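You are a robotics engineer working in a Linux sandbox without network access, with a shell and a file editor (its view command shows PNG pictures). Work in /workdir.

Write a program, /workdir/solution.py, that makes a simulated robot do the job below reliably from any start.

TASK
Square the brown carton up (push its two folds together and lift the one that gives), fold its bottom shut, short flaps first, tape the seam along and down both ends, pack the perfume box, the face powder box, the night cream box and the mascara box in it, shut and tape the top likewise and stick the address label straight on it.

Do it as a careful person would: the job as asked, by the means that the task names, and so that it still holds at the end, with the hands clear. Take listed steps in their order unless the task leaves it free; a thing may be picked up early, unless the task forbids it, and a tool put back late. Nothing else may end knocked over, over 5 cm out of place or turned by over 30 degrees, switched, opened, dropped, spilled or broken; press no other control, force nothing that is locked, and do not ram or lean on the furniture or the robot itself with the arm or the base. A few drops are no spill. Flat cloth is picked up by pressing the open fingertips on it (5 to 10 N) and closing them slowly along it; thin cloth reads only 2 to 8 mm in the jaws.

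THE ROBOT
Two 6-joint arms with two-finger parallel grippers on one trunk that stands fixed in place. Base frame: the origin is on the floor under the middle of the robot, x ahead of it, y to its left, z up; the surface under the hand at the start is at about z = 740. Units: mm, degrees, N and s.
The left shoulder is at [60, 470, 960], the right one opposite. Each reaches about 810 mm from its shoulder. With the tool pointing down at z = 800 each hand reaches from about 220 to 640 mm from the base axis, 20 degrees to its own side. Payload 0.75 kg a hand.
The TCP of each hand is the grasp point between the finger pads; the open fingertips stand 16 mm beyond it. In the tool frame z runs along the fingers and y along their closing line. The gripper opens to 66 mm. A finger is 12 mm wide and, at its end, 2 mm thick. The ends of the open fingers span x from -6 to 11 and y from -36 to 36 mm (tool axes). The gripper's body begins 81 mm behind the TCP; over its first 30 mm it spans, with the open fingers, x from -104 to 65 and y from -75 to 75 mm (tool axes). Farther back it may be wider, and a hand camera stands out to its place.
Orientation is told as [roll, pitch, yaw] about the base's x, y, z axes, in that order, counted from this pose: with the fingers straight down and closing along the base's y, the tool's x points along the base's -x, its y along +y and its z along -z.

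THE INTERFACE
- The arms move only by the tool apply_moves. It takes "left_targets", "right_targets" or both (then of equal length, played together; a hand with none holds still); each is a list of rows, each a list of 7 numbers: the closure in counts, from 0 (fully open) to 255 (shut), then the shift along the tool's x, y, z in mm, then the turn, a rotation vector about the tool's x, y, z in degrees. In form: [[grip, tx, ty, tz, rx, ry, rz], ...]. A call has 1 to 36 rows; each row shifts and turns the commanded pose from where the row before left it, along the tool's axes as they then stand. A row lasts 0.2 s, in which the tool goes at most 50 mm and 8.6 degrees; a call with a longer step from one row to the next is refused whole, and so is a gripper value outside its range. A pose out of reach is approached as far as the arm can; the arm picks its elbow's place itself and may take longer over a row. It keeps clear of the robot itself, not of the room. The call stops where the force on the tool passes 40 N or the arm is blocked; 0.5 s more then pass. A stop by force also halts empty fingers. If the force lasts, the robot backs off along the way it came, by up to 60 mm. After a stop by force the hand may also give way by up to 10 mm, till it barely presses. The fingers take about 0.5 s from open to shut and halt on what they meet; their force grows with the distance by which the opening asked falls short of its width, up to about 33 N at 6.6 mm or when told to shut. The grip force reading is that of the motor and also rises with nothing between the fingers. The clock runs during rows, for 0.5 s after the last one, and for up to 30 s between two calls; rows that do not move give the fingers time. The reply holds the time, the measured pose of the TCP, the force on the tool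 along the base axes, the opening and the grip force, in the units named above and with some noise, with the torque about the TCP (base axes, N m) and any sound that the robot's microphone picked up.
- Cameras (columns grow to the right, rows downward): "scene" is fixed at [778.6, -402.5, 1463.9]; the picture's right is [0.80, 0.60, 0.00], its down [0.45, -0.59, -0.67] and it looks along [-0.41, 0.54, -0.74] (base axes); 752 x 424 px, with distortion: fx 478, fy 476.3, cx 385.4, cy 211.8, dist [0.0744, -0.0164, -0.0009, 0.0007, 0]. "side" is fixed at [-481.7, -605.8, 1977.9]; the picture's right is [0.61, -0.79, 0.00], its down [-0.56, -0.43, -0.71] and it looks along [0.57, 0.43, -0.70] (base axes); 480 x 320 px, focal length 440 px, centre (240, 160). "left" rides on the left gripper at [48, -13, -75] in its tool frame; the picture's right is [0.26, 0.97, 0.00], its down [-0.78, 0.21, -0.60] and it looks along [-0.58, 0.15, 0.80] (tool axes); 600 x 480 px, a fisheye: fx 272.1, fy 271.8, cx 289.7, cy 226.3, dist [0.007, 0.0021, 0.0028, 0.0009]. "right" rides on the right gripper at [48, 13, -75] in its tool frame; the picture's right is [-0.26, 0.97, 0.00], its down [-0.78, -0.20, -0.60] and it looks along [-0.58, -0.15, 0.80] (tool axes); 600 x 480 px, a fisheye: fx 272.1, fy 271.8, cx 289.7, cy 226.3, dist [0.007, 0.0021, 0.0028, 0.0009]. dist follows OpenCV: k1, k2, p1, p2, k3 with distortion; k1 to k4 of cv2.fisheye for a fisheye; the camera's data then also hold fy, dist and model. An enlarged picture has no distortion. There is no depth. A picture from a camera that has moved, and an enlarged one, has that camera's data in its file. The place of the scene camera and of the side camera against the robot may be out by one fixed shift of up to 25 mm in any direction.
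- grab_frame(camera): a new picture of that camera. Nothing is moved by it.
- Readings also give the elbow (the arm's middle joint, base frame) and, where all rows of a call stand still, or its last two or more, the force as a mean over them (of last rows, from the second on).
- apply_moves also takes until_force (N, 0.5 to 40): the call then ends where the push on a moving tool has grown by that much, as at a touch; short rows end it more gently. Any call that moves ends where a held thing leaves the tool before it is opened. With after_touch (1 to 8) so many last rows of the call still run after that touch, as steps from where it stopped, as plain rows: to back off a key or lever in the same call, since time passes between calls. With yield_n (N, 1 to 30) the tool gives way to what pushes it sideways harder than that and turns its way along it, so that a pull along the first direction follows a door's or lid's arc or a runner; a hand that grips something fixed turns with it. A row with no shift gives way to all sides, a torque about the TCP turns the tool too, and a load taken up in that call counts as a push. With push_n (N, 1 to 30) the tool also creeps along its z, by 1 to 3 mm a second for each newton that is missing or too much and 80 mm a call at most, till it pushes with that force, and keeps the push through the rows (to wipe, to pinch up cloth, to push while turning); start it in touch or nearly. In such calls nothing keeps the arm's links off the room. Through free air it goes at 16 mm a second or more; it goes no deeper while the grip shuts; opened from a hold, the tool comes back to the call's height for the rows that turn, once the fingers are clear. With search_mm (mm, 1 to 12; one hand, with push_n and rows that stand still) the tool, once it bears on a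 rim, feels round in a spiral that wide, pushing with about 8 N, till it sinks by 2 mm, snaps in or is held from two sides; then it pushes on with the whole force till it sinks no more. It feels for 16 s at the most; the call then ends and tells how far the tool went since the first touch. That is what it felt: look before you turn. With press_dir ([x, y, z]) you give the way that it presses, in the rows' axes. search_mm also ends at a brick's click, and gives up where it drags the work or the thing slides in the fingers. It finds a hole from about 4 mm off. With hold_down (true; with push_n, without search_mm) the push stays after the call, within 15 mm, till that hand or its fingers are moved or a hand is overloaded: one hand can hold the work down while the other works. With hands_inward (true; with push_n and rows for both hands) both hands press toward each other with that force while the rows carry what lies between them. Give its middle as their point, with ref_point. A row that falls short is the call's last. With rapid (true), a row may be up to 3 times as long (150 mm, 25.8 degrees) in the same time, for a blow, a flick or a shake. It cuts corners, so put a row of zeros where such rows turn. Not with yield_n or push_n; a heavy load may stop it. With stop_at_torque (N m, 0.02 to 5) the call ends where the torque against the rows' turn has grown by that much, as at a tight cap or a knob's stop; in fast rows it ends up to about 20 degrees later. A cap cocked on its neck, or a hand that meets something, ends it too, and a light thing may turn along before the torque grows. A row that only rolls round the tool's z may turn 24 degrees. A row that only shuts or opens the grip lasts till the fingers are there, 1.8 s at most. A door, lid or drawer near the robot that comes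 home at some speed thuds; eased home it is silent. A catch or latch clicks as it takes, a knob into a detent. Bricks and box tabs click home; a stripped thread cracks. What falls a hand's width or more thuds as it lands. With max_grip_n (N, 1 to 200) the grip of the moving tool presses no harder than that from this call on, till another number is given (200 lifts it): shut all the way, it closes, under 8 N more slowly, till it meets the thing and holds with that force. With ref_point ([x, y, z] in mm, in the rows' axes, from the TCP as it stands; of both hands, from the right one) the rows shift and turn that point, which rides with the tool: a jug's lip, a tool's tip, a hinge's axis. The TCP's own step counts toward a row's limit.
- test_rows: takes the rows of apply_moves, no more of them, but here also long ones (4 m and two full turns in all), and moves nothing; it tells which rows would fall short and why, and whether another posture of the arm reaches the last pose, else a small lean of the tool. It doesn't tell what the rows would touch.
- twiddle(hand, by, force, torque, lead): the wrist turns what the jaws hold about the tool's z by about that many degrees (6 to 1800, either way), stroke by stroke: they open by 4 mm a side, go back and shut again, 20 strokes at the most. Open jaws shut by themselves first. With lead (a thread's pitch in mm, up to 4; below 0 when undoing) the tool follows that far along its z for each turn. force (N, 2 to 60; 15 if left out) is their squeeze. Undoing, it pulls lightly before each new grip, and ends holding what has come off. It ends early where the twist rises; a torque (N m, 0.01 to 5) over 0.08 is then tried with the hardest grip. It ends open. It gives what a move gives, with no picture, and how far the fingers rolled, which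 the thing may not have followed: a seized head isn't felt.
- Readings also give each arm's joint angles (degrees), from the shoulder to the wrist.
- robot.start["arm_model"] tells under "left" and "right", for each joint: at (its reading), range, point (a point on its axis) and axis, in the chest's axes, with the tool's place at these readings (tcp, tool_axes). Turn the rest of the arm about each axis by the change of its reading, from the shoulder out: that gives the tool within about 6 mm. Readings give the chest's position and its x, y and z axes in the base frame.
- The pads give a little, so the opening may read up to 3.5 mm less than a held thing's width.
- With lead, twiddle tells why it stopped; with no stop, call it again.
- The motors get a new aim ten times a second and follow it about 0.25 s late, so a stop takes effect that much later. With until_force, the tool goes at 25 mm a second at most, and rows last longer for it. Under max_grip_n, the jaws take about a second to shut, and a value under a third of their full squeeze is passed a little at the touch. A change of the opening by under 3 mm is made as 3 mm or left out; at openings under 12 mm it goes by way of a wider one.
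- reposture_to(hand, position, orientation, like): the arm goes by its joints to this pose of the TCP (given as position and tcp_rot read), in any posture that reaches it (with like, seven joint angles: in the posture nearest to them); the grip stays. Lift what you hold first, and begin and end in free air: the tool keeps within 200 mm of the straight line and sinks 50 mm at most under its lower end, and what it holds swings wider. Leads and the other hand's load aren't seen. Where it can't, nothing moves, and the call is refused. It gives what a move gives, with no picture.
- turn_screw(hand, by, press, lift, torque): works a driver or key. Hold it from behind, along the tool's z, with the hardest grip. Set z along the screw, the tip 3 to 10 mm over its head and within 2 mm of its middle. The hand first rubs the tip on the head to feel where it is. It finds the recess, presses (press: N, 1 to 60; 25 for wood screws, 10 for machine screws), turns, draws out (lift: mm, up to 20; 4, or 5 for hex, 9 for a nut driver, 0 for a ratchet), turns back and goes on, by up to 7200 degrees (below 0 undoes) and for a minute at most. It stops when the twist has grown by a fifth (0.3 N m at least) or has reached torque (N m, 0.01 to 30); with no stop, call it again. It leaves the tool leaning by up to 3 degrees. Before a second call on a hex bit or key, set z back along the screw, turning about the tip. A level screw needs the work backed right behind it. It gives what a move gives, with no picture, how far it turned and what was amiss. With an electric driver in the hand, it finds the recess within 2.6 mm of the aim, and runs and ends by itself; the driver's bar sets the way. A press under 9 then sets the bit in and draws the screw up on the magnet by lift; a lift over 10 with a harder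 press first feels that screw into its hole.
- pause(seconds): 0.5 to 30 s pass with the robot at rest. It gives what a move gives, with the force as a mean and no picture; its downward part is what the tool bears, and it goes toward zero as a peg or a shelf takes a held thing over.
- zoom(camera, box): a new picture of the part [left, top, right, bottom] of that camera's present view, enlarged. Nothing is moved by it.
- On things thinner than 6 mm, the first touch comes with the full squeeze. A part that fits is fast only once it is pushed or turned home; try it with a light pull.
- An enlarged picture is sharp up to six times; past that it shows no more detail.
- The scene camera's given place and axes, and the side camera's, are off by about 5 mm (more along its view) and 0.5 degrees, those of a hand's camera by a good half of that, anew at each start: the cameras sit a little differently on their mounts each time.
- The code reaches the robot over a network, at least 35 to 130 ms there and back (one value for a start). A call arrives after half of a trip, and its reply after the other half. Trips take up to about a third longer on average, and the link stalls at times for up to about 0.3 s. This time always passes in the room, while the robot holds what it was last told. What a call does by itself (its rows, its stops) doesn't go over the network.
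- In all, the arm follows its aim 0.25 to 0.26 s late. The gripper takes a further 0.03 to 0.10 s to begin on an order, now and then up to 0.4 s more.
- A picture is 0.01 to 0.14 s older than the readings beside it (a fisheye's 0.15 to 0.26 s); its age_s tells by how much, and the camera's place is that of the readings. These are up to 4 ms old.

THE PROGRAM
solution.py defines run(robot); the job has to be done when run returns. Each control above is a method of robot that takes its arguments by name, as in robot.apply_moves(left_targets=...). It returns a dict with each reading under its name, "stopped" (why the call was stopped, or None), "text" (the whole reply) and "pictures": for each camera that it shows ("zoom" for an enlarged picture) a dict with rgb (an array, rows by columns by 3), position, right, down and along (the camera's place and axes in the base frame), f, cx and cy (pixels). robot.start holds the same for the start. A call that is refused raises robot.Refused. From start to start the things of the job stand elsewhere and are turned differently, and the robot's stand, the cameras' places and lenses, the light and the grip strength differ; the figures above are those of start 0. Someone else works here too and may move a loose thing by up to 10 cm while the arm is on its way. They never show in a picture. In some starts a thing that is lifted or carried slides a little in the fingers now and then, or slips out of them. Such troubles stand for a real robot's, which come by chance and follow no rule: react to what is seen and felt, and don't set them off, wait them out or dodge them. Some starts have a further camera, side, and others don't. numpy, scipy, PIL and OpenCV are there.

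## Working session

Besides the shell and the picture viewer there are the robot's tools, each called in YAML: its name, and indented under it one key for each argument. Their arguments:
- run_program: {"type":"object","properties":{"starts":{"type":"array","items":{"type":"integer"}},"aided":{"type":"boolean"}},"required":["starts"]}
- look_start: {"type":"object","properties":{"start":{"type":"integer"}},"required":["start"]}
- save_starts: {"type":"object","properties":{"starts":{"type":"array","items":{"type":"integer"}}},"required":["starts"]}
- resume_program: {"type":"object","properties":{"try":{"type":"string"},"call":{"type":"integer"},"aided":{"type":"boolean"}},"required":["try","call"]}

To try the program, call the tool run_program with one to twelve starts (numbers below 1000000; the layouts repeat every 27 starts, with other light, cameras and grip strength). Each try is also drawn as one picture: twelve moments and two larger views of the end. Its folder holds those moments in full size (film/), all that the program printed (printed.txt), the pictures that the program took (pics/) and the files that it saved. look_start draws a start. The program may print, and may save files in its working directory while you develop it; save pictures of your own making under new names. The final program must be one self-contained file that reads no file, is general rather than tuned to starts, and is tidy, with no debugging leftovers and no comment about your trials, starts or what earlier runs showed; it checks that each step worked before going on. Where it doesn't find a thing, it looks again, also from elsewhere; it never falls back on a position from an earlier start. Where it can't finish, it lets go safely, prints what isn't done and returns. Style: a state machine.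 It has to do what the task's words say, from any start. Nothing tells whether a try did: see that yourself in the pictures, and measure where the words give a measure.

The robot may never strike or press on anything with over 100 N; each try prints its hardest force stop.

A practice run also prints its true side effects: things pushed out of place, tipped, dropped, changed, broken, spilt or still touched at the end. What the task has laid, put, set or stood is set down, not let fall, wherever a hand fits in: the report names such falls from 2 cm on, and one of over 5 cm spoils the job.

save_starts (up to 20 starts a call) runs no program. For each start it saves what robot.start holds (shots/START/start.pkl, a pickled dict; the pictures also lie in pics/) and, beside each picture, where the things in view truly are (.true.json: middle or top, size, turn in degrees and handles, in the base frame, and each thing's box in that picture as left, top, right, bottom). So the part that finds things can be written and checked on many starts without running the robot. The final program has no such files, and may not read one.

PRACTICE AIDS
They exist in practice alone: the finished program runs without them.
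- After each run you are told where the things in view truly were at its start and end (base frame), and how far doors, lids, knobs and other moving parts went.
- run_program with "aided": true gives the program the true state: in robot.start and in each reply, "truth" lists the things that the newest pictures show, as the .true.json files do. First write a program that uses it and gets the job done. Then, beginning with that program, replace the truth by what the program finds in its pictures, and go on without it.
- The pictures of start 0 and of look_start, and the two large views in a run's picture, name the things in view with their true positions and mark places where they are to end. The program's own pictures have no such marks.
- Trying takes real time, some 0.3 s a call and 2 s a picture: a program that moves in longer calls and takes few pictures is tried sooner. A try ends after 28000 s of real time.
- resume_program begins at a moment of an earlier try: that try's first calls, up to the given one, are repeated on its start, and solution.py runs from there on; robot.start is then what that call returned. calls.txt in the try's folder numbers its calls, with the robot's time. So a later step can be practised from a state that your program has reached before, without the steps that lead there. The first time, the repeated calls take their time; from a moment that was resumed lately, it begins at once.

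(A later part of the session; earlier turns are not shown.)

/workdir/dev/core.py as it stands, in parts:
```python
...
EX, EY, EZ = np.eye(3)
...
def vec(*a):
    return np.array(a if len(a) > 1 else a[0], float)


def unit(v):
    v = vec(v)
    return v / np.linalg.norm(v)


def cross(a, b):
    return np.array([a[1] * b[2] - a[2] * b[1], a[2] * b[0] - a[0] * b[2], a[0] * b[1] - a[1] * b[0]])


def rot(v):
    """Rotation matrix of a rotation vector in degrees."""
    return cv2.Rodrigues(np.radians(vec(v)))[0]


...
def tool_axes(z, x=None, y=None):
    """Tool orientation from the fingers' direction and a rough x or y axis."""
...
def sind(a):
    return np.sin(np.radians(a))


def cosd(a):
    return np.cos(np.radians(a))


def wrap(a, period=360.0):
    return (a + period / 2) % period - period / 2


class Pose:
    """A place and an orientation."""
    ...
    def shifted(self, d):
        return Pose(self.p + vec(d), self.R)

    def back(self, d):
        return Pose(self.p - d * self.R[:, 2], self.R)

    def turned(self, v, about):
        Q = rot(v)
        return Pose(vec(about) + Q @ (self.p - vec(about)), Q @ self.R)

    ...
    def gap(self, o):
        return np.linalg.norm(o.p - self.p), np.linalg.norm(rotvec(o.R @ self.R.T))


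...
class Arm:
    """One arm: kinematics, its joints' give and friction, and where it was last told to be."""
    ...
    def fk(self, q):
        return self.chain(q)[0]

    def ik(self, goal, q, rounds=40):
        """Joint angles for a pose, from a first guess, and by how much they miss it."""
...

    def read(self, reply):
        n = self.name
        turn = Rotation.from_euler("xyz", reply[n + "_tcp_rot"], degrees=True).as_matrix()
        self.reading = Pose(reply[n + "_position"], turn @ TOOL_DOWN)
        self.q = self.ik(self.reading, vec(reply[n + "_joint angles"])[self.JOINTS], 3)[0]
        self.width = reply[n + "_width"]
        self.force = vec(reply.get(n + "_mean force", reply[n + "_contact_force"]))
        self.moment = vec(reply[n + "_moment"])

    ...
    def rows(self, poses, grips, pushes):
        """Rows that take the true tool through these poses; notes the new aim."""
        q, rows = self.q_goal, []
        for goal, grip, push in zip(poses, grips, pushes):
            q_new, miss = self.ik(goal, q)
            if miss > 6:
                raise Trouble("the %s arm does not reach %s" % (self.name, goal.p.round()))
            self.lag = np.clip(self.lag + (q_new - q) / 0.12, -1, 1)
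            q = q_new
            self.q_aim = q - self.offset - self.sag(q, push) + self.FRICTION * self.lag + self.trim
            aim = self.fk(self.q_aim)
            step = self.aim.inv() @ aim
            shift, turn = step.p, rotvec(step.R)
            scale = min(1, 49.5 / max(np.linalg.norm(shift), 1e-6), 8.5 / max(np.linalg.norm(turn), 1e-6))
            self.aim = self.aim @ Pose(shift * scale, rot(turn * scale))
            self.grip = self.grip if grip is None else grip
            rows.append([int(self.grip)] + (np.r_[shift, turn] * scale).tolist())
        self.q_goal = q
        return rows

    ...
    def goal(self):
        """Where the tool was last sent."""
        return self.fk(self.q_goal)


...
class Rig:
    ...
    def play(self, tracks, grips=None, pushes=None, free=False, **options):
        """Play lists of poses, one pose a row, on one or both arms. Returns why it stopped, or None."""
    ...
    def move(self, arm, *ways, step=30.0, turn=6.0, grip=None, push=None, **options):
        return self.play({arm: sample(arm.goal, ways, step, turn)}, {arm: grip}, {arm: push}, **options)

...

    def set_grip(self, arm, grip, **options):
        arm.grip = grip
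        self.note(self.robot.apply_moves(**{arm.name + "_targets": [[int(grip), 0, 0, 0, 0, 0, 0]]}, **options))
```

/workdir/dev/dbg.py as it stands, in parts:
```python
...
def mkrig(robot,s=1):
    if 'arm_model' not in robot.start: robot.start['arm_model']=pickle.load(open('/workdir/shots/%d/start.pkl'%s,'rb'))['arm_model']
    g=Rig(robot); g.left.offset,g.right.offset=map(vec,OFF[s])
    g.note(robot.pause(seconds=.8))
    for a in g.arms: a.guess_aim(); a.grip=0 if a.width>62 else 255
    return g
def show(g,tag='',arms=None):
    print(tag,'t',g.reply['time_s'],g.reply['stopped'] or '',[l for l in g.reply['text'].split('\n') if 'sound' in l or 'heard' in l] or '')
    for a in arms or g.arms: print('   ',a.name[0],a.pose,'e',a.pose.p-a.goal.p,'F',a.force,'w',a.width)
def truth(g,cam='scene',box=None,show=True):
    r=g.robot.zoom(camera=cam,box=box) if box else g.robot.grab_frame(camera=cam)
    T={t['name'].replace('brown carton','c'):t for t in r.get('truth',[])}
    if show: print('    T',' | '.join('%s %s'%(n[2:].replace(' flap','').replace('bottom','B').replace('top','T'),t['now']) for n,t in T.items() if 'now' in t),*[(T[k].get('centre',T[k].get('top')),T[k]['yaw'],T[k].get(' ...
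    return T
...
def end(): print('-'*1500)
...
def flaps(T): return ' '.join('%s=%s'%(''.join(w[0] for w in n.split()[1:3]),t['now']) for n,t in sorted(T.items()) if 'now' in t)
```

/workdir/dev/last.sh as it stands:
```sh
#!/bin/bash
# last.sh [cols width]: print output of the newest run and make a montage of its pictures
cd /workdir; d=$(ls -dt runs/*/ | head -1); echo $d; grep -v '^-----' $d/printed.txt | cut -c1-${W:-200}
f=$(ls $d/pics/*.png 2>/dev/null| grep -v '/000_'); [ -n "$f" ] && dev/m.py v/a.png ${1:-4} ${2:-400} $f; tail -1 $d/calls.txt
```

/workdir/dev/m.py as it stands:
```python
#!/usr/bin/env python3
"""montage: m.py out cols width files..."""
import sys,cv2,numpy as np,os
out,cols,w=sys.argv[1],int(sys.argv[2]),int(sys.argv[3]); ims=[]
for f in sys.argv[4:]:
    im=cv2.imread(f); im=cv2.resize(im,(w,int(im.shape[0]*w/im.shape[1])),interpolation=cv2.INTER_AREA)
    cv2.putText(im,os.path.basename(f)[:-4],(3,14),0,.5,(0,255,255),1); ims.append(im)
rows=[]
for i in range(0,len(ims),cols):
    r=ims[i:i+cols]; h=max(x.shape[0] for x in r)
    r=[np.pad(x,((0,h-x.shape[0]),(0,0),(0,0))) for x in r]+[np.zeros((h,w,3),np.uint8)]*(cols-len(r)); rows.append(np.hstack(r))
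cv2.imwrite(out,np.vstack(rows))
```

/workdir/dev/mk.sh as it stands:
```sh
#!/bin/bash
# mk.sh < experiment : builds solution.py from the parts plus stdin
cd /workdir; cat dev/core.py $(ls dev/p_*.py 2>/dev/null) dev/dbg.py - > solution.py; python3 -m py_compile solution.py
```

run_program:
  starts: [1]

```text
start 1: the program ran to its end; ended at 16 s after 7 calls; force stops 0; side effects: none; picture: runs/018_start1/film.png
truly, at the start (base frame, mm): perfume box middle [323.0, 280.0, 757.0], turned 13.0 degrees; brown carton inside top [355.0, 105.0, 813.0], turned -90.0 degrees; face powder box middle [459.0, -317.0, 752.0], turned -10.0 degrees; night cream box middle [473.0, 291.0, 758.0], turned 164.0 degrees; mascara box middle [359.0, -225.0, 751.0], turned 175.0 degrees; address label middle [513.0, -240.0, 815.0], turned -90.0 degrees; brown carton left bottom flap middle [318.0, 135.0, 748.0], turned to 0.0 degrees (shut 90.0, open 0.0); brown carton front bottom flap middle [314.0, 105.0, 742.0], turned to 0.0 degrees (shut 90.0, open 0.0); brown carton left wall middle [395.0, 135.0, 748.0], turned to 2.0 degrees (shut 90.0, open 0.0); brown carton back bottom flap middle [314.0, -35.0, 751.0], turned to 0.0 degrees (shut 90.0, open 0.0); brown carton right bottom flap middle [318.0, -65.0, 744.0], turned to -0.0 degrees (shut 90.0, open 0.0); brown carton left top flap middle [472.0, 135.0, 748.0], turned to 0.0 degrees (shut 90.0, open 0.0); brown carton front top flap middle [476.0, 105.0, 742.0], turned to 0.0 degrees (shut 90.0, open 0.0); brown carton back wall middle [395.0, -35.0, 751.0], turned to 178.0 degrees (shut 90.0, open 0.0); brown carton right wall middle [395.0, -65.0, 744.0], turned to 2.0 degrees (shut 90.0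, open 0.0); brown carton back top flap middle [476.0, -35.0, 751.0], turned to 0.0 degrees (shut 90.0, open 0.0)
truly, at the end (base frame, mm): perfume box middle [323.0, 280.0, 757.0], turned 13.0 degrees; brown carton inside top [355.0, 105.0, 813.0], turned -90.0 degrees; face powder box middle [459.0, -317.0, 752.0], turned -10.0 degrees; night cream box middle [473.0, 291.0, 758.0], turned 164.0 degrees; mascara box middle [359.0, -225.0, 751.0], turned 175.0 degrees; address label middle [513.0, -240.0, 815.0], turned -90.0 degrees; label feeder middle [576.0, -240.0, 777.0], turned -90.0 degrees; pink sponge pack middle [405.0, -410.0, 785.0], turned -90.0 degrees; orange sponge pack middle [505.0, -410.0, 785.0], turned -90.0 degrees; brown carton left bottom flap middle [318.0, 135.0, 748.0], turned to 0.0 degrees (shut 90.0, open 0.0); brown carton front bottom flap middle [314.0, 105.0, 742.0], turned to 0.0 degrees (shut 90.0, open 0.0); brown carton left wall middle [395.0, 135.0, 748.0], turned to 2.0 degrees (shut 90.0, open 0.0); brown carton right top flap middle [472.0, -65.0, 744.0], turned to -0.0 degrees (shut 90.0, open 0.0); purple sponge pack middle [305.0, -410.0, 785.0], turned -90.0 degrees; brown carton right wall middle [395.0, -65.0, 744.0], turned to 2.0 degrees (shut 90.0, open 0.0); brown carton back top flap middle [476.0, -35.0, 751.0], turned to 0.0 degrees (shut 90.0, open 0.0)
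truly, parts that move: brown carton left bottom flap turns from 90 (shut) to 0 (open) degrees: 0 at the start, 0 to 0 on the way, 0 at the end; brown carton front bottom flap turns from 90 (shut) to 0 (open) degrees: 0 at the start, 0 to 0 on the way, 0 at the end; brown carton left wall turns from 90 (shut) to 0 (open) degrees: 2 at the start, 2 to 2 on the way, 2 at the end; brown carton back bottom flap turns from 90 (shut) to 0 (open) degrees: 0 at the start, 0 to 0 on the way, 0 at the end; brown carton right bottom flap turns from 90 (shut) to 0 (open) degrees: -0 at the start, -0 to -0 on the way, -0 at the end; brown carton left top flap turns from 90 (shut) to 0 (open) degrees: 0 at the start, 0 to 0 on the way, 0 at the end; brown carton front top flap turns from 90 (shut) to 0 (open) degrees: 0 at the start, 0 to 0 on the way, 0 at the end; brown carton back wall turns from 90 (shut) to 0 (open) degrees: 178 at the start, 178 to 178 on the way, 178 at the end
[ 122.5 -962.4 1530.1]
[ 0.3  0.7 -0.6] [-0.2 -0.5 -0.8]
[ 450.  -252.   977.7] z[-24. -53. -81.] y[-34. -74.  58.] 427.36112604840116 188.54990112950364
the right arm does not reach [ 450. -250.  980.]
the right arm does not reach [ 450. -250.  980.]
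[ 450.6 -250.7  975.2] z[-24. -53. -81.] y[ 91.  16. -37.] 427.2613175720063 189.3728746278254
------------------------------------------------------------------------------------------------------------------------------------------------------------------------------------------------------------------------------------------------------------------------------------------------------------------------------------------------------------------------------------------------------------------------------------------------------------------------------------------------------------------------------------------------------------------------------------------------------------------------------------------------------------------------------------------------------------------------------------------------------------------------------------------------------------------------------------------------------------------------------------------------------------------------------------------------------------------------------------------------------------------------------------------------------------------------------------------------------------------------------------------------------------------------------------------------------------------------------------------------------------------------------------------------------------------------------------------------------------------------------------------------------------------------------------------------------------------------------------------------------------------------------------------------------------
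```

```bash
cd /workdir && W=300 dev/last.sh 2 700
```

```text
runs/018_start1/
[ 122.5 -962.4 1530.1]
[ 0.3  0.7 -0.6] [-0.2 -0.5 -0.8]
[ 450.  -252.   977.7] z[-24. -53. -81.] y[-34. -74.  58.] 427.36112604840116 188.54990112950364
the right arm does not reach [ 450. -250.  980.]
the right arm does not reach [ 450. -250.  980.]
[ 450.6 -250.7  975.2] z[-24. -53. -81.] y[ 91.  16. -37.] 427.2613175720063 189.3728746278254
7 15.8 s zoom
```

View /workdir/v/a.png

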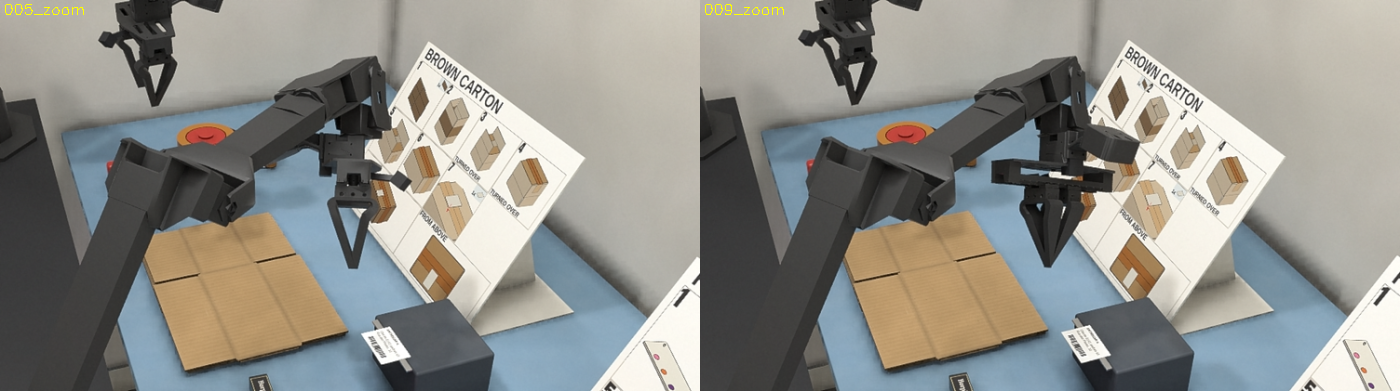

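```bash
cd /workdir && python3 - <<'E'
import pickle,numpy as np,cv2
D=pickle.load(open('runs/018_start1/hand.pkl','rb'))
ims=[]
for k,(c,p,R) in enumerate(D):
    # resample onto the plane through the tool axis facing the camera
    cp=np.array(c['position']); d=p-cp; d/=np.linalg.norm(d); z=R[:,2]; e=np.cross(z,d); e/=np.linalg.norm(e)
    print(R.T@e)
    S=3; u,v=np.meshgrid(np.arange(-130*S,130*S)/S,np.arange(-240*S,40*S)/S)
    P=p+u[...,None]*e+v[...,None]*z-cp
    w=P@np.array(c['along']); x=c['cx']+c['f']*(P@np.array(c['right']))/w; y=c['cy']+c['f']*(P@np.array(c['down']))/w
    im=cv2.remap(c['rgb'],x.astype('f4'),y.astype('f4'),cv2.INTER_CUBIC); im=(255*(im/255.)**.55).astype('u1')
    for a in range(-120,130,20): cv2.line(im,((a+130)*S,0),((a+130)*S,999),(255,0,0) if a==0 else (0,160,255),1); cv2.putText(im,str(a),((a+130)*S,12),0,.4,(255,0,0))
    for a in range(-240,40,20): cv2.line(im,(0,(a+240)*S),(999,(a+240)*S),(255,0,0) if a==0 else (0,160,255),1); cv2.putText(im,str(a),(0,(a+240)*S),0,.4,(255,0,0))
    ims.append(im)
cv2.imwrite('v/a.png',np.hstack(ims)[...,::-1])
E
```

```text
[ 9.99999591e-01  9.04055294e-04 -1.62284552e-17]
[-6.44041758e-01  7.64990336e-01 -7.33370916e-18]
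```

View /workdir/v/a.png

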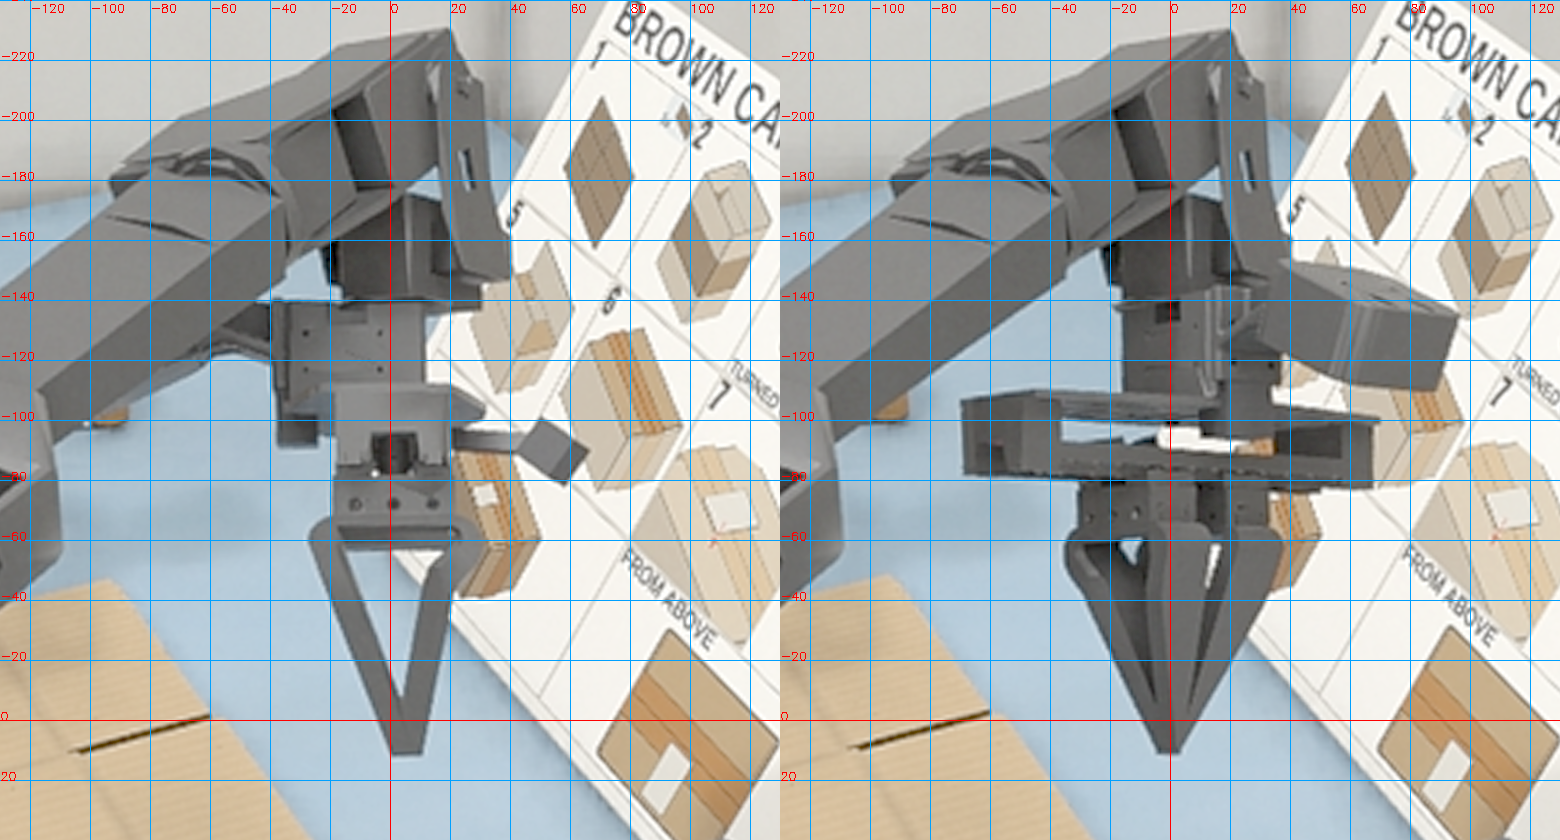

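```bash
cd /workdir
dev/mk.sh <<'E'
def run(robot):
    g=mkrig(robot); L,R=g.arms
    box=[170,60,500,330]
    g.move(R,R.goal.shifted((0,-40,0)),R.goal.shifted((-40,-150,200)),free=True)
    T=truth(g,'scene',box,0); print(flaps(T)); f=T['c back bottom flap']; print(f)
    c=vec(f['centre']); h=vec(f['pivot']); u=unit(h-c); n=EZ; w=cross(n,u)
    z=cosd(55)*u-sind(55)*w
    for sg in (1,-1):
        G=Pose(c+w*10-u*5,tool_axes(z,y=sg*EZ)); print(L.ik(G,L.q),G.R[:,0])
    G=Pose(c+w*10-u*5,tool_axes(z,y=-EZ))
    if G.R[0,0]>0: G=Pose(G.p,tool_axes(z,y=EZ))
    print(G,G.back(200).p)
    g.move(L,G.back(110).shifted((0,0,120)),grip=120,free=True)
    g.move(L,G.back(90),free=True);g.move(L,G.back(85),free=True); T=truth(g,'scene',box,0);T=truth(g,'left',None,0)
    g.move(L,G,step=12); g.set_grip(L,255); show(g,'grip',[L]); T=truth(g,'scene',box,0); print(flaps(T))
    G1=G.shifted((0,0,60)); g.move(L,G1,step=10);T=truth(g,'scene',box,0); print(flaps(T))
    G2=G1.shifted((40,0,70))
    for a in (30,60,90):
        g.move(L,G2.turned(w*a,G2.p),step=15,turn=5);T=truth(g,'scene',box,0); print(a,flaps(T),L.pose)
    end()
E
```

```text
(no output)
```

resume_program:
  try: "016_start1"
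  call: 72
  aided: true

```text
start 1: the program crashed; ended at 85 s after 3 calls; force stops 0; side effects: none; picture: runs/019_start1/film.png
truly, at the start (base frame, mm): perfume box middle [323.0, 280.0, 757.0], turned 13.0 degrees; brown carton inside top [355.0, 105.0, 813.0], turned -90.0 degrees; face powder box middle [459.0, -317.0, 752.0], turned -10.0 degrees; night cream box middle [473.0, 291.0, 758.0], turned 164.0 degrees; mascara box middle [359.0, -225.0, 751.0], turned 175.0 degrees; address label middle [513.0, -240.0, 815.0], turned -90.0 degrees; brown carton left bottom flap middle [318.0, 135.0, 748.0], turned to 0.0 degrees (shut 90.0, open 0.0); brown carton front bottom flap middle [314.0, 105.0, 742.0], turned to 0.0 degrees (shut 90.0, open 0.0); brown carton left wall middle [395.0, 135.0, 748.0], turned to 2.0 degrees (shut 90.0, open 0.0); brown carton back bottom flap middle [314.0, -35.0, 751.0], turned to 0.0 degrees (shut 90.0, open 0.0); brown carton right bottom flap middle [318.0, -65.0, 744.0], turned to -0.0 degrees (shut 90.0, open 0.0); brown carton left top flap middle [472.0, 135.0, 748.0], turned to 0.0 degrees (shut 90.0, open 0.0); brown carton front top flap middle [476.0, 105.0, 742.0], turned to 0.0 degrees (shut 90.0, open 0.0); brown carton back wall middle [395.0, -35.0, 751.0], turned to 178.0 degrees (shut 90.0, open 0.0); brown carton right wall middle [395.0, -65.0, 744.0], turned to 2.0 degrees (shut 90.0, open 0.0); brown carton back top flap middle [476.0, -35.0, 751.0], turned to 0.0 degrees (shut 90.0, open 0.0)
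truly, at the end (base frame, mm): brown carton middle [387.0, 103.0, 742.0], turned -92.0 degrees; perfume box middle [323.0, 286.0, 757.0], turned 15.0 degrees; face powder box middle [459.0, -317.0, 752.0], turned -10.0 degrees; night cream box middle [473.0, 291.0, 758.0], turned 164.0 degrees; mascara box middle [359.0, -225.0, 751.0], turned 175.0 degrees; address label middle [513.0, -240.0, 815.0], turned -90.0 degrees; brown carton left wall middle [389.0, 155.0, 795.0], turned to 45.8 degrees (shut 90.0, open 0.0); brown carton left top flap middle [466.0, 153.0, 795.0], turned to 0.0 degrees (shut 90.0, open 0.0); brown carton left bottom flap middle [312.0, 157.0, 795.0], turned to 1.4 degrees (shut 90.0, open 0.0); red tape gun middle [424.0, 410.0, 769.0], turned 0.0 degrees; brown carton back wall middle [384.0, 5.0, 846.0], turned to 134.2 degrees (shut 90.0, open 0.0); brown carton front top flap middle [469.0, 100.0, 742.0], turned to 0.0 degrees (shut 90.0, open 0.0); brown carton front bottom flap middle [306.0, 106.0, 742.0], turned to 0.2 degrees (shut 90.0, open 0.0); brown carton back top flap middle [465.0, 3.0, 846.0], turned to 0.0 degrees (shut 90.0, open 0.0); brown carton back bottom flap middle [303.0, 8.0, 846.0], turned to 0.0 degrees (shut 90.0, open 0.0); purple sponge pack middle [305.0, -410.0, 785.0], turned -90.0 degrees
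truly, parts that move: brown carton left bottom flap turns from 90 (shut) to 0 (open) degrees: 0 at the start, 0 to 1.6 on the way, 1.4 at the end; brown carton front bottom flap turns from 90 (shut) to 0 (open) degrees: 0 at the start, 0 to 0.3 on the way, 0.2 at the end; brown carton left wall turns from 90 (shut) to 0 (open) degrees: 2 at the start, 2 to 93.6 on the way, 45.8 at the end; brown carton back bottom flap turns from 90 (shut) to 0 (open) degrees: 0 at the start, 0 to 0 on the way, 0 at the end; brown carton right bottom flap turns from 90 (shut) to 0 (open) degrees: -0 at the start, -0 to -0 on the way, -0 at the end; brown carton left top flap turns from 90 (shut) to 0 (open) degrees: 0 at the start, 0 to 0 on the way, 0 at the end; brown carton front top flap turns from 90 (shut) to 0 (open) degrees: 0 at the start, 0 to 0 on the way, 0 at the end; brown carton back wall turns from 90 (shut) to 0 (open) degrees: 178 at the start, 86.4 to 178 on the way, 134.2 at the end
bb=0.0 bt=0.0 bw=134.2 fb=0.2 ft=0.0 lb=1.4 lt=0.0 lw=45.8
{'name': 'brown carton back bottom flap', 'centre': [303.0, 8.0, 846.0], 'handles': [[275.0, -23.0, 846.0]], 'moves': 'turns', 'axis': [-0.03, -1.0, 0.0], 'pivot': [339.0, 7.0, 846.0], 'now': 0.0, 'shut_open': [90.0, 0.0]}
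(array([ 65.8,  42.9, 124.6,   9.4, -77.7, -92.1]), np.float64(0.0017179171151135543)) [ 0.8  0.6 -0. ]
(array([ 65.8,  42.9, 125.8, 175. ,  78.8, -91.9]), np.float64(69.92634644812686)) [-0.8 -0.6  0. ]
[298.3  18.1 846. ] z[ 55. -83.   0.] y[   0.   -0. -100.] [188.2 185.1 846. ]
Traceback (most recent call last):
  File "solution.py", line 320, in run
    g.move(L,G.back(110).shifted((0,0,120)),grip=120,free=True)
    ~~~~~~^^^^^^^^^^^^^^^^^^^^^^^^^^^^^^^^^^^^^^^^^^^^^^^^^^^^^
  File "solution.py", line 260, in move
    return self.play({arm: sample(arm.goal, ways, step, turn)}, {arm: grip}, {arm: push}, **options)
           ~~~~~~~~~^^^^^^^^^^^^^^^^^^^^^^^^^^^^^^^^^^^^^^^^^^^^^^^^^^^^^^^^^^^^^^^^^^^^^^^^^^^^^^^^
  File "solution.py", line 244, in play
    rows = {arm: arm.rows(padded(track), padded((grips or {}).get(arm)), padded((pushes or {}).get(arm)))
                 ~~~~~~~~^^^^^^^^^^^^^^^^^^^^^^^^^^^^^^^^^^^^^^^^^^^^^^^^^^^^^^^^^^^^^^^^^^^^^^^^^^^^^^^^
  File "solution.py", line 178, in rows
    raise Trouble("the %s arm does not reach %s" % (self.name, goal.p.round()))
<run_path>.Trouble: the left arm does not reach [245. 117. 966.]
```

```bash
cd /workdir && W=300 dev/last.sh 4 400
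```

```text
runs/019_start1/
bb=0.0 bt=0.0 bw=134.2 fb=0.2 ft=0.0 lb=1.4 lt=0.0 lw=45.8
{'name': 'brown carton back bottom flap', 'centre': [303.0, 8.0, 846.0], 'handles': [[275.0, -23.0, 846.0]], 'moves': 'turns', 'axis': [-0.03, -1.0, 0.0], 'pivot': [339.0, 7.0, 846.0], 'now': 0.0, 'shut_open': [90.0, 0.0]}
(array([ 65.8,  42.9, 124.6,   9.4, -77.7, -92.1]), np.float64(0.0017179171151135543)) [ 0.8  0.6 -0. ]
(array([ 65.8,  42.9, 125.8, 175. ,  78.8, -91.9]), np.float64(69.92634644812686)) [-0.8 -0.6  0. ]
[298.3  18.1 846. ] z[ 55. -83.   0.] y[   0.   -0. -100.] [188.2 185.1 846. ]
Traceback (most recent call last):
  File "solution.py", line 320, in run
    g.move(L,G.back(110).shifted((0,0,120)),grip=120,free=True)
    ~~~~~~^^^^^^^^^^^^^^^^^^^^^^^^^^^^^^^^^^^^^^^^^^^^^^^^^^^^^
  File "solution.py", line 260, in move
    return self.play({arm: sample(arm.goal, ways, step, turn)}, {arm: grip}, {arm: push}, **options)
           ~~~~~~~~~^^^^^^^^^^^^^^^^^^^^^^^^^^^^^^^^^^^^^^^^^^^^^^^^^^^^^^^^^^^^^^^^^^^^^^^^^^^^^^^^
  File "solution.py", line 244, in play
    rows = {arm: arm.rows(padded(track), padded((grips or {}).get(arm)), padded((pushes or {}).get(arm)))
                 ~~~~~~~~^^^^^^^^^^^^^^^^^^^^^^^^^^^^^^^^^^^^^^^^^^^^^^^^^^^^^^^^^^^^^^^^^^^^^^^^^^^^^^^^
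  File "solution.py", line 178, in rows
    raise Trouble("the %s arm does not reach %s" % (self.name, goal.p.round()))
<run_path>.Trouble: the left arm does not reach [245. 117. 966.]
75 84.9 s zoom
```

View /workdir/v/a.png

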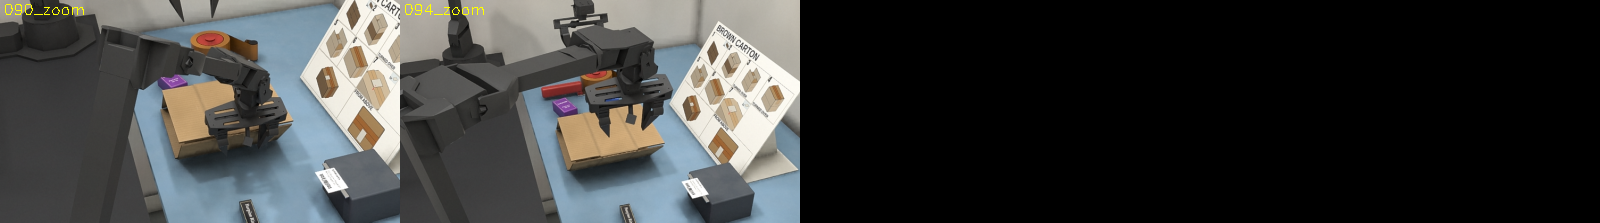

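```bash
cd /workdir && python3 - <<'E'
import pickle,numpy as np
np.set_printoptions(precision=2,suppress=True,linewidth=200)
for s in (1,12):
  S=pickle.load(open(f'shots/{s}/start.pkl','rb'))
  for n in ('left','right'):
    m=S['arm_model'][n]
    print(n,S['chest position'])
    for k in ('at','range','point','axis','tcp','tool_axes'): print(k,np.array(m[k]).tolist())
E
python3 - <<'E'
import json,glob
import numpy as np
rows=[]
for s in range(27):
    T={}
    for f in glob.glob(f'/workdir/shots/{s}/pics/*.true.json'):
        for t in json.load(open(f))['things']: T[t['name']]=t
    def P(n):
        t=T.get(n)
        if not t: return '-'
        c=t.get('centre',t.get('top')); return '%4d %4d %4d'%(c[0],c[1],t.get('yaw',0))
    print('%2d'%s,'|'.join('%14s'%P(n) for n in ('brown carton inside','perfume box','night cream box','face powder box','mascara box','address label','red tape gun')))
E
```

```text
left [0.1, -0.1, 959.9]
at [50.74, 9.97, 0.0, 83.11, 0.02, 87.79, 50.61]
range [[-175.0, 175.0], [-104.0, 70.0], [0.0, 0.0], [2.0, 178.0], [-175.0, 175.0], [-105.0, 126.0], [-175.0, 175.0]]
point [[60.0, 470.0, -48.0], [60.0, 470.0, 0.0], [60.0, 470.0, 0.0], [130.0, 384.4, 285.2], [256.4, 229.8, 274.4], [319.6, 152.4, 269.1], [318.5, 153.6, 164.4]]
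axis [[0.0, 0.0, -1.0], [0.7743, 0.6329, 0.0], [0.0, 0.0, 0.0], [0.7743, 0.6329, 0.0], [-0.632, 0.7731, 0.0536], [0.7742, 0.6329, -0.0004], [0.0098, -0.0114, 0.9999]]
tcp [317.7, 154.7, 69.4]
tool_axes [[-1.0, 0.0013, 0.009], [0.0014, 0.9999, 0.0114], [-0.009, 0.0114, -0.9999]]
right [0.1, -0.1, 959.9]
at [60.5, 15.31, 0.0, 70.39, 0.04, 95.21, 60.18]
range [[-175.0, 175.0], [-104.0, 70.0], [0.0, 0.0], [2.0, 178.0], [-175.0, 175.0], [-105.0, 126.0], [-175.0, 175.0]]
point [[60.0, -470.0, -48.1], [60.0, -470.0, 0.0], [60.0, -470.0, 0.0], [127.3, -351.1, 273.6], [225.5, -177.5, 288.6], [274.6, -90.7, 296.1], [273.7, -92.1, 191.4]]
axis [[0.0, 0.0, 1.0], [-0.8704, 0.4924, 0.0], [0.0, 0.0, 0.0], [-0.8704, 0.4924, 0.0], [0.491, 0.8679, 0.0749], [-0.8704, 0.4924, 0.0006], [-0.0084, -0.0137, -0.9999]]
tcp [273.0, -93.4, 96.4]
tool_axes [[-1.0, -0.0048, 0.0077], [-0.0049, 0.9999, -0.0136], [-0.0076, -0.0137, -0.9999]]
left [0.1, 0.0, 960.2]
at [29.32, 6.71, 0.0, 96.32, 0.11, 77.85, 29.15]
range [[-175.0, 175.0], [-104.0, 70.0], [0.0, 0.0], [2.0, 178.0], [-175.0, 175.0], [-105.0, 126.0], [-175.0, 175.0]]
point [[60.0, 470.0, -48.1], [60.0, 470.0, 0.0], [60.0, 470.0, 0.0], [142.1, 423.9, 291.0], [312.0, 328.5, 245.9], [396.9, 280.7, 223.4], [395.5, 281.3, 118.7]]
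axis [[0.0, 0.0, -1.0], [0.4897, 0.8719, 0.0], [0.0, 0.0, 0.0], [0.4897, 0.8719, 0.0], [-0.8495, 0.4771, 0.2253], [0.4893, 0.8721, -0.002], [0.0142, -0.0057, 0.9999]]
tcp [394.2, 281.9, 23.7]
tool_axes [[-0.9999, 0.0018, 0.0134], [0.0019, 1.0, 0.0057], [-0.0134, 0.0057, -0.9999]]
right [0.1, 0.0, 960.2]
at [44.49, 21.93, 0.0, 75.83, -0.04, 83.25, 44.15]
range [[-175.0, 175.0], [-104.0, 70.0], [0.0, 0.0], [2.0, 178.0], [-175.0, 175.0], [-105.0, 126.0], [-175.0, 175.0]]
point [[60.0, -470.0, -48.0], [60.0, -470.0, 0.0], [60.0, -470.0, 0.0], [179.3, -352.8, 256.1], [320.7, -213.9, 229.1], [391.4, -144.5, 215.6], [390.1, -145.8, 110.8]]
axis [[0.0, 0.0, 1.0], [-0.7007, 0.7134, 0.0], [0.0, 0.0, 0.0], [-0.7007, 0.7134, 0.0], [0.7069, 0.6943, -0.135], [-0.7008, 0.7133, -0.0008], [-0.0121, -0.0129, -0.9998]]
tcp [389.1, -147.1, 15.8]
tool_axes [[-0.9999, -0.0052, 0.0113], [-0.0053, 0.9999, -0.0129], [-0.0113, -0.0129, -0.9999]]
 0  348  131  -95| 365  334   -5| 508  308  117| 420 -209   90| 332 -163  119| 498 -158  -84|             -
 1  355  105  -90| 323  280   13| 473  291  164| 459 -317  -10| 359 -225  175| 513 -240  -90|             -
 2  395  132 -100| 342  317   47| 564  313   47| 624  -58  172| 396 -236  101| 538 -244  -85|             -
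 3  299  114  -90| 330  335   33| 463  367  -73| 339 -241   61| 582  -60 -133| 416 -238  -77| 491  488    3
 4  301  117  -88| 358  291 -156| 558  190  104| 517 -293 -156| 417 -221   -9| 500 -143  -95|             -
 5  301   -4  -67| 298  293  179| 384  250  120| 318 -303  164| 550    5 -106| 456 -315  -64|             -
 6  406   72  -11| 448  323   32| 650  291  -28| 319 -188  -19| 366  -92  139| 512 -186  -61| 507  484    6
 7  397   31  -83| 394  260  -78| 594  210   65| 387 -281  -43| 506 -309  -92| 599 -219  -72|             -
 8  366  128  -95| 293  273 -163| 589  179 -162| 308 -225   93| 408 -177  -21| 506 -186  -92|             -
 9  389  172  -35| 349  381 -120| 607  294  169| 407    5   70| 313  -43  -38| 517 -129  -53| 563  508    1
10  444  112  -97| 328  230  154| 504  302 -117| 309   63  -85| 366 -187  131| 542 -229  -85|             -
11  341   67  -69| 342  295   98| 442  302  -68| 348 -249  -32| 474 -225  -97| 552 -228  -81|             -
12  355  105  -90| 305  270  -90| 405  298  -77| 562  -62 -126| 415 -295  -61| 513 -240  -90| 424  410    0
13  369  215  -90| 347  381   -4| 465  373  146| 319 -127 -170| 415 -170  -28| 494 -138  -62| 488  508    1
14  421  155  -92| 368  316  109| 483  352 -146| 327 -143   36| 469 -139   75| 564 -217 -115|             -
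15  455  105  -90| 373  262  121| 537  294  123| 445 -283 -140| 665 -125 -121| 613 -240  -90|             -
16  430   95  -98| 387  300  104| 578  240 -111| 386 -277  141| 568 -270    6| 630 -282  -97|             -
17  455  105  -90| 395  298 -108| 574  285  -59| 429 -288  154| 474 -185   47| 613 -240  -90| 524  410    0
18  379  134  -79| 454  373   66| 571  349  135| 382 -171   24| 516 -189  128| 594 -150  -98|             -
19  501  188 -102| 350   80    0| 386  364  -80| 435 -183  112| 648 -278  -37| 594 -160  -76|             -
20  408   67   -7| 332  394   -4| 455  392 -159| 372 -184  -70| 458 -109  -78| 592 -181  -87|             -
21  440  165 -107| 391  385   95| 612  295   13| 528 -145 -176| 480 -269  157| 587 -147 -101|             -
22  465  205  -90| 343  409  -82| 466  399  -39| 443 -122 -146| 336  -88  108| 542 -140 -110| 445  544    5
23  357  144  -93| 291  291    5| 382  387  132| 469 -153   93| 659  105 -132| 537 -133 -103|             -
24  448  107 -115| 330  301 -179| 552  250  -74| 401 -224  -21| 350 -346  -81| 532 -281  -73|             -
25  355  105  -90| 305  270  -90| 411  296   25| 548   -7  174| 359 -289  -42| 513 -240  -90|             -
26  413   66  -83| 461  263  -96| 604  256   77| 498 -229  112| 531 -327   47| 685 -270  -99|             -
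```

```bash
cd /workdir && python3 - <<'E'
s=open('dev/core.py').read()
s=s.replace('''    def read(self, reply):
        n = self.name''','''    def postures(self, goal):
        """The joint angles that reach a pose with the elbow up: one set for each way of the wrist."""
        shoulder, elbow, wrist = self.points[[1, 2, 4]]
        a, b = np.linalg.norm(elbow - shoulder), np.linalg.norm(wrist - elbow)
        w = goal.back(np.linalg.norm(self.home.p - wrist)).p - shoulder
        d = np.linalg.norm(w)
        if not 80 < d < a + b - 1:
            return []
        rise = np.degrees(np.arcsin(w[2] / d))
        upper = rise + np.degrees(np.arccos((a * a + d * d - b * b) / (2 * a * d)))
        fore = rise - np.degrees(np.arccos((b * b + d * d - a * a) / (2 * b * d)))
        heading = np.degrees(np.arctan2(w[1], w[0]))
        M = (rot(heading * EZ) @ rot(-fore * EY)).T @ goal.R @ rot(-90 * EY)
        roll, pitch, twist = np.degrees([np.arctan2(M[1, 0], -M[2, 0]), np.arccos(np.clip(M[0, 0], -1, 1)),
                                         np.arctan2(M[0, 1], M[0, 2])])
        out = []
        for sign, half in ((1, 0), (-1, 180)):
            q = vec(-self.side * heading, 78.7 - upper, 11.3 + upper - fore,
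                    wrap(half - self.side * roll), sign * pitch, wrap(half - self.side * twist))
            if np.all(q > self.limits[:, 0]) and np.all(q < self.limits[:, 1]):
                out.append(q)
        return out

    def read(self, reply):
        n = self.name''')
s=s.replace('''        for goal, grip, push in zip(poses, grips, pushes):
            q_new, miss = self.ik(goal, q)
''','''        for goal, grip, push in zip(poses, grips, pushes):
            q_new, miss = self.ik(goal, q) if isinstance(goal, Pose) else (goal, 0)
''')
s=s.replace('''    def set_grip(self''','''    def swing(self, arm, q, grip=None):
        """Go to these joint angles, all joints turning evenly."""
        n = int(np.abs(q - arm.q_goal).sum() / 3) + 2
        track, last = [], arm.goal
        for t in np.linspace(0, 1, n)[1:]:
            here = arm.q_goal + t * (q - arm.q_goal)
            mm, deg = last.gap(arm.fk(here))
            if mm > 25 or deg > 4.5 or t == 1:
                track.append(here)
                last = arm.fk(here)
        return self.play({arm: track}, {arm: grip}, free=True)

    def set_grip(self''')
open('dev/core.py','w').write(s)
E
cat > dev/off.py <<'E'
import pickle,sys
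exec(open('/workdir/dev/core.py').read())
np.set_printoptions(precision=1,suppress=True,linewidth=200)
Pose.__repr__=lambda s:'%s z%s y%s'%(s.p.round(1),(s.R[:,2]*100).round(),(s.R[:,1]*100).round())
S=pickle.load(open('/workdir/shots/1/start.pkl','rb'))
L,R=Arm('left',S),Arm('right',S)
E
python3 - <<'E'
exec(open('/workdir/dev/off.py').read())
for a in (L,R):
    for q in ([30,20,90,40,60,-100],[70,-10,120,-120,-50,20]):
        print(q,a.postures(a.fk(vec(q))))
E
dev/mk.sh <<'E'
def run(robot):
    g=mkrig(robot); L,R=g.arms
    box=[170,60,500,330]
    T=truth(g,'scene',box,0); print(flaps(T)); f=T['c back bottom flap']
    c=vec(f['centre']); h=vec(f['pivot']); u=unit(h-c); n=EZ; w=cross(n,u)
    z=cosd(52)*u-sind(52)*w
    G=Pose(c+w*10-u*5,tool_axes(z,y=-EZ))
    q=L.postures(G.back(90).shifted((0,0,100))); print(q,L.q)
    g.swing(L,q[-1],grip=120); print(L.q,L.q_goal)
    g.move(L,G.back(90),free=True);g.move(L,G.back(85),free=True); T=truth(g,'scene',box,0);T=truth(g,'left',None,0)
    g.move(L,G,step=12); g.set_grip(L,255); show(g,'grip',[L]); T=truth(g,'scene',box,0); print(flaps(T))
    G1=G.shifted((0,0,60)); g.move(L,G1,step=10);T=truth(g,'scene',box,0); print(flaps(T))
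    G2=G1.shifted((40,0,70))
    for a in (30,60,90):
        print(L.postures(G2.turned(w*a,G2.p)))
        g.move(L,G2.turned(w*a,G2.p),step=15,turn=5);T=truth(g,'scene',box,0); print(a,flaps(T),L.pose,L.q)
    end()
E
```

```text
[30, 20, 90, 40, 60, -100] [array([  30. ,   19.9,   90.1,   40.1,   60. , -100. ]), array([  30. ,   19.9,   90.1, -139.9,  -60. ,   80. ])]
[70, -10, 120, -120, -50, 20] [array([  70. ,  -10.1,  120.1,   60.1,   50. , -160. ]), array([  70. ,  -10.1,  120.1, -119.9,  -50. ,   20. ])]
[30, 20, 90, 40, 60, -100] [array([  30. ,   19.9,   90.1,   40. ,   60. , -100. ]), array([  30. ,   19.9,   90.1, -140. ,  -60. ,   80. ])]
[70, -10, 120, -120, -50, 20] [array([  70. ,  -10.1,  120.1,   60. ,   50. , -160. ]), array([  70. ,  -10.1,  120.1, -120. ,  -50. ,   20. ])]
```

resume_program:
  try: "019_start1"
  call: 75
  aided: true

```text
start 1: the program crashed; ended at 103 s after 14 calls; force stops 0; side effects: none; picture: runs/020_start1/film.png
truly, at the start (base frame, mm): perfume box middle [323.0, 280.0, 757.0], turned 13.0 degrees; brown carton inside top [355.0, 105.0, 813.0], turned -90.0 degrees; face powder box middle [459.0, -317.0, 752.0], turned -10.0 degrees; night cream box middle [473.0, 291.0, 758.0], turned 164.0 degrees; mascara box middle [359.0, -225.0, 751.0], turned 175.0 degrees; address label middle [513.0, -240.0, 815.0], turned -90.0 degrees; brown carton left bottom flap middle [318.0, 135.0, 748.0], turned to 0.0 degrees (shut 90.0, open 0.0); brown carton front bottom flap middle [314.0, 105.0, 742.0], turned to 0.0 degrees (shut 90.0, open 0.0); brown carton left wall middle [395.0, 135.0, 748.0], turned to 2.0 degrees (shut 90.0, open 0.0); brown carton back bottom flap middle [314.0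, -35.0, 751.0], turned to 0.0 degrees (shut 90.0, open 0.0); brown carton right bottom flap middle [318.0, -65.0, 744.0], turned to -0.0 degrees (shut 90.0, open 0.0); brown carton left top flap middle [472.0, 135.0, 748.0], turned to 0.0 degrees (shut 90.0, open 0.0); brown carton front top flap middle [476.0, 105.0, 742.0], turned to 0.0 degrees (shut 90.0, open 0.0); brown carton back wall middle [395.0, -35.0, 751.0], turned to 178.0 degrees (shut 90.0, open 0.0); brown carton right wall middle [395.0, -65.0, 744.0], turned to 2.0 degrees (shut 90.0, open 0.0); brown carton back top flap middle [476.0, -35.0, 751.0], turned to 0.0 degrees (shut 90.0, open 0.0)
truly, at the end (base frame, mm): brown carton middle [402.0, 95.0, 742.0], turned -86.0 degrees; perfume box middle [323.0, 286.0, 757.0], turned 15.0 degrees; brown carton inside top [363.0, 92.0, 813.0], turned -86.0 degrees; face powder box middle [459.0, -317.0, 752.0], turned -10.0 degrees; night cream box middle [473.0, 291.0, 758.0], turned 164.0 degrees; mascara box middle [359.0, -225.0, 751.0], turned 175.0 degrees; address label middle [513.0, -240.0, 815.0], turned -90.0 degrees; brown carton back bottom flap middle [329.0, -18.0, 835.0], turned to 0.0 degrees (shut 90.0, open 0.0); brown carton back wall middle [410.0, -13.0, 835.0], turned to 140.2 degrees (shut 90.0, open 0.0); brown carton back top flap middle [491.0, -7.0, 835.0], turned to 0.0 degrees (shut 90.0, open 0.0); brown carton right bottom flap middle [336.0, -65.0, 787.0], turned to -0.0 degrees (shut 90.0, open 0.0); brown carton right wall middle [413.0, -60.0, 787.0], turned to 39.8 degrees (shut 90.0, open 0.0); brown carton left bottom flap middle [322.0, 136.0, 789.0], turned to 1.4 degrees (shut 90.0, open 0.0); brown carton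 left wall middle [399.0, 142.0, 790.0], turned to 39.8 degrees (shut 90.0, open 0.0); brown carton right top flap middle [491.0, -54.0, 787.0], turned to 0.4 degrees (shut 90.0, open 0.0); brown carton front bottom flap middle [321.0, 89.0, 742.0], turned to 0.2 degrees (shut 90.0, open 0.0)
truly, parts that move: brown carton left bottom flap turns from 90 (shut) to 0 (open) degrees: 0 at the start, 0 to 1.6 on the way, 1.4 at the end; brown carton front bottom flap turns from 90 (shut) to 0 (open) degrees: 0 at the start, 0 to 0.3 on the way, 0.2 at the end; brown carton left wall turns from 90 (shut) to 0 (open) degrees: 2 at the start, 2 to 93.6 on the way, 39.8 at the end; brown carton back bottom flap turns from 90 (shut) to 0 (open) degrees: 0 at the start, 0 to 0 on the way, 0 at the end; brown carton right bottom flap turns from 90 (shut) to 0 (open) degrees: -0 at the start, -0 to -0 on the way, -0 at the end; brown carton left top flap turns from 90 (shut) to 0 (open) degrees: 0 at the start, 0 to 0 on the way, 0 at the end; brown carton front top flap turns from 90 (shut) to 0 (open) degrees: 0 at the start, 0 to 0 on the way, 0 at the end; brown carton back wall turns from 90 (shut) to 0 (open) degrees: 178 at the start, 86.4 to 178 on the way, 140.2 at the end
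bb=0.0 bt=0.0 bw=134.2 fb=0.2 ft=0.0 lb=1.4 lt=0.0 lw=45.8
[array([  73.1,   15.7,  146.9, -159.6,   73.7,  -96. ]), array([ 73.1,  15.7, 146.9,  20.4, -73.7,  84. ])] [ 21.3   4.8 107.7  27.6  61.8 -86.2]
[ 71.7  15.5 147.2  20.8 -73.1  78.7] [ 73.1  15.7 146.9  20.4 -73.7  84. ]
grip t 98.5  
    l [292.6   7.4 877.7] z[ 58. -82.   4.] y[  -0.   -5. -100.] e [ -5.6 -10.8  31.7] F [-1.5  2.6  1.9] w 0.0
bb=0.0 bt=0.0 bw=140.2 fb=0.2 lb=1.4 lw=39.8 rb=-0.0 rt=0.4 rw=39.8
bb=0.0 bt=0.0 bw=140.2 fb=0.2 lb=1.4 lw=39.8 rb=-0.0 rt=0.4 rw=39.8
[array([ 58.9,  11.8, 120.9,   3.1, -24.9, 112.1])]
30 bb=0.0 bt=0.0 bw=140.2 fb=0.2 lb=1.4 lw=39.8 rb=-0.0 rt=0.4 rw=39.8 [ 336.5    1.4 1013. ] z[ 51. -82. -27.] y[-50.  -3. -86.] [ 59.4  10.1 116.7   6.7 -20.4 106.2]
[array([ 52.9,  10.6, 112. ,  86.5,  14.6,  47.9]), array([  52.9,   10.6,  112. ,  -93.5,  -14.6, -132.1])]
Traceback (most recent call last):
  File "solution.py", line 358, in run
    g.move(L,G2.turned(w*a,G2.p),step=15,turn=5);T=truth(g,'scene',box,0); print(a,flaps(T),L.pose,L.q)
    ~~~~~~^^^^^^^^^^^^^^^^^^^^^^^^^^^^^^^^^^^^^^
  File "solution.py", line 283, in move
    return self.play({arm: sample(arm.goal, ways, step, turn)}, {arm: grip}, {arm: push}, **options)
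           ~~~~~~~~~^^^^^^^^^^^^^^^^^^^^^^^^^^^^^^^^^^^^^^^^^^^^^^^^^^^^^^^^^^^^^^^^^^^^^^^^^^^^^^^^
  File "solution.py", line 267, in play
    rows = {arm: arm.rows(padded(track), padded((grips or {}).get(arm)), padded((pushes or {}).get(arm)))
                 ~~~~~~~~^^^^^^^^^^^^^^^^^^^^^^^^^^^^^^^^^^^^^^^^^^^^^^^^^^^^^^^^^^^^^^^^^^^^^^^^^^^^^^^^
  File "solution.py", line 201, in rows
    raise Trouble("the %s arm does not reach %s" % (self.name, goal.p.round()))
<run_path>.Trouble: the left arm does not reach [338.  18. 976.]
```

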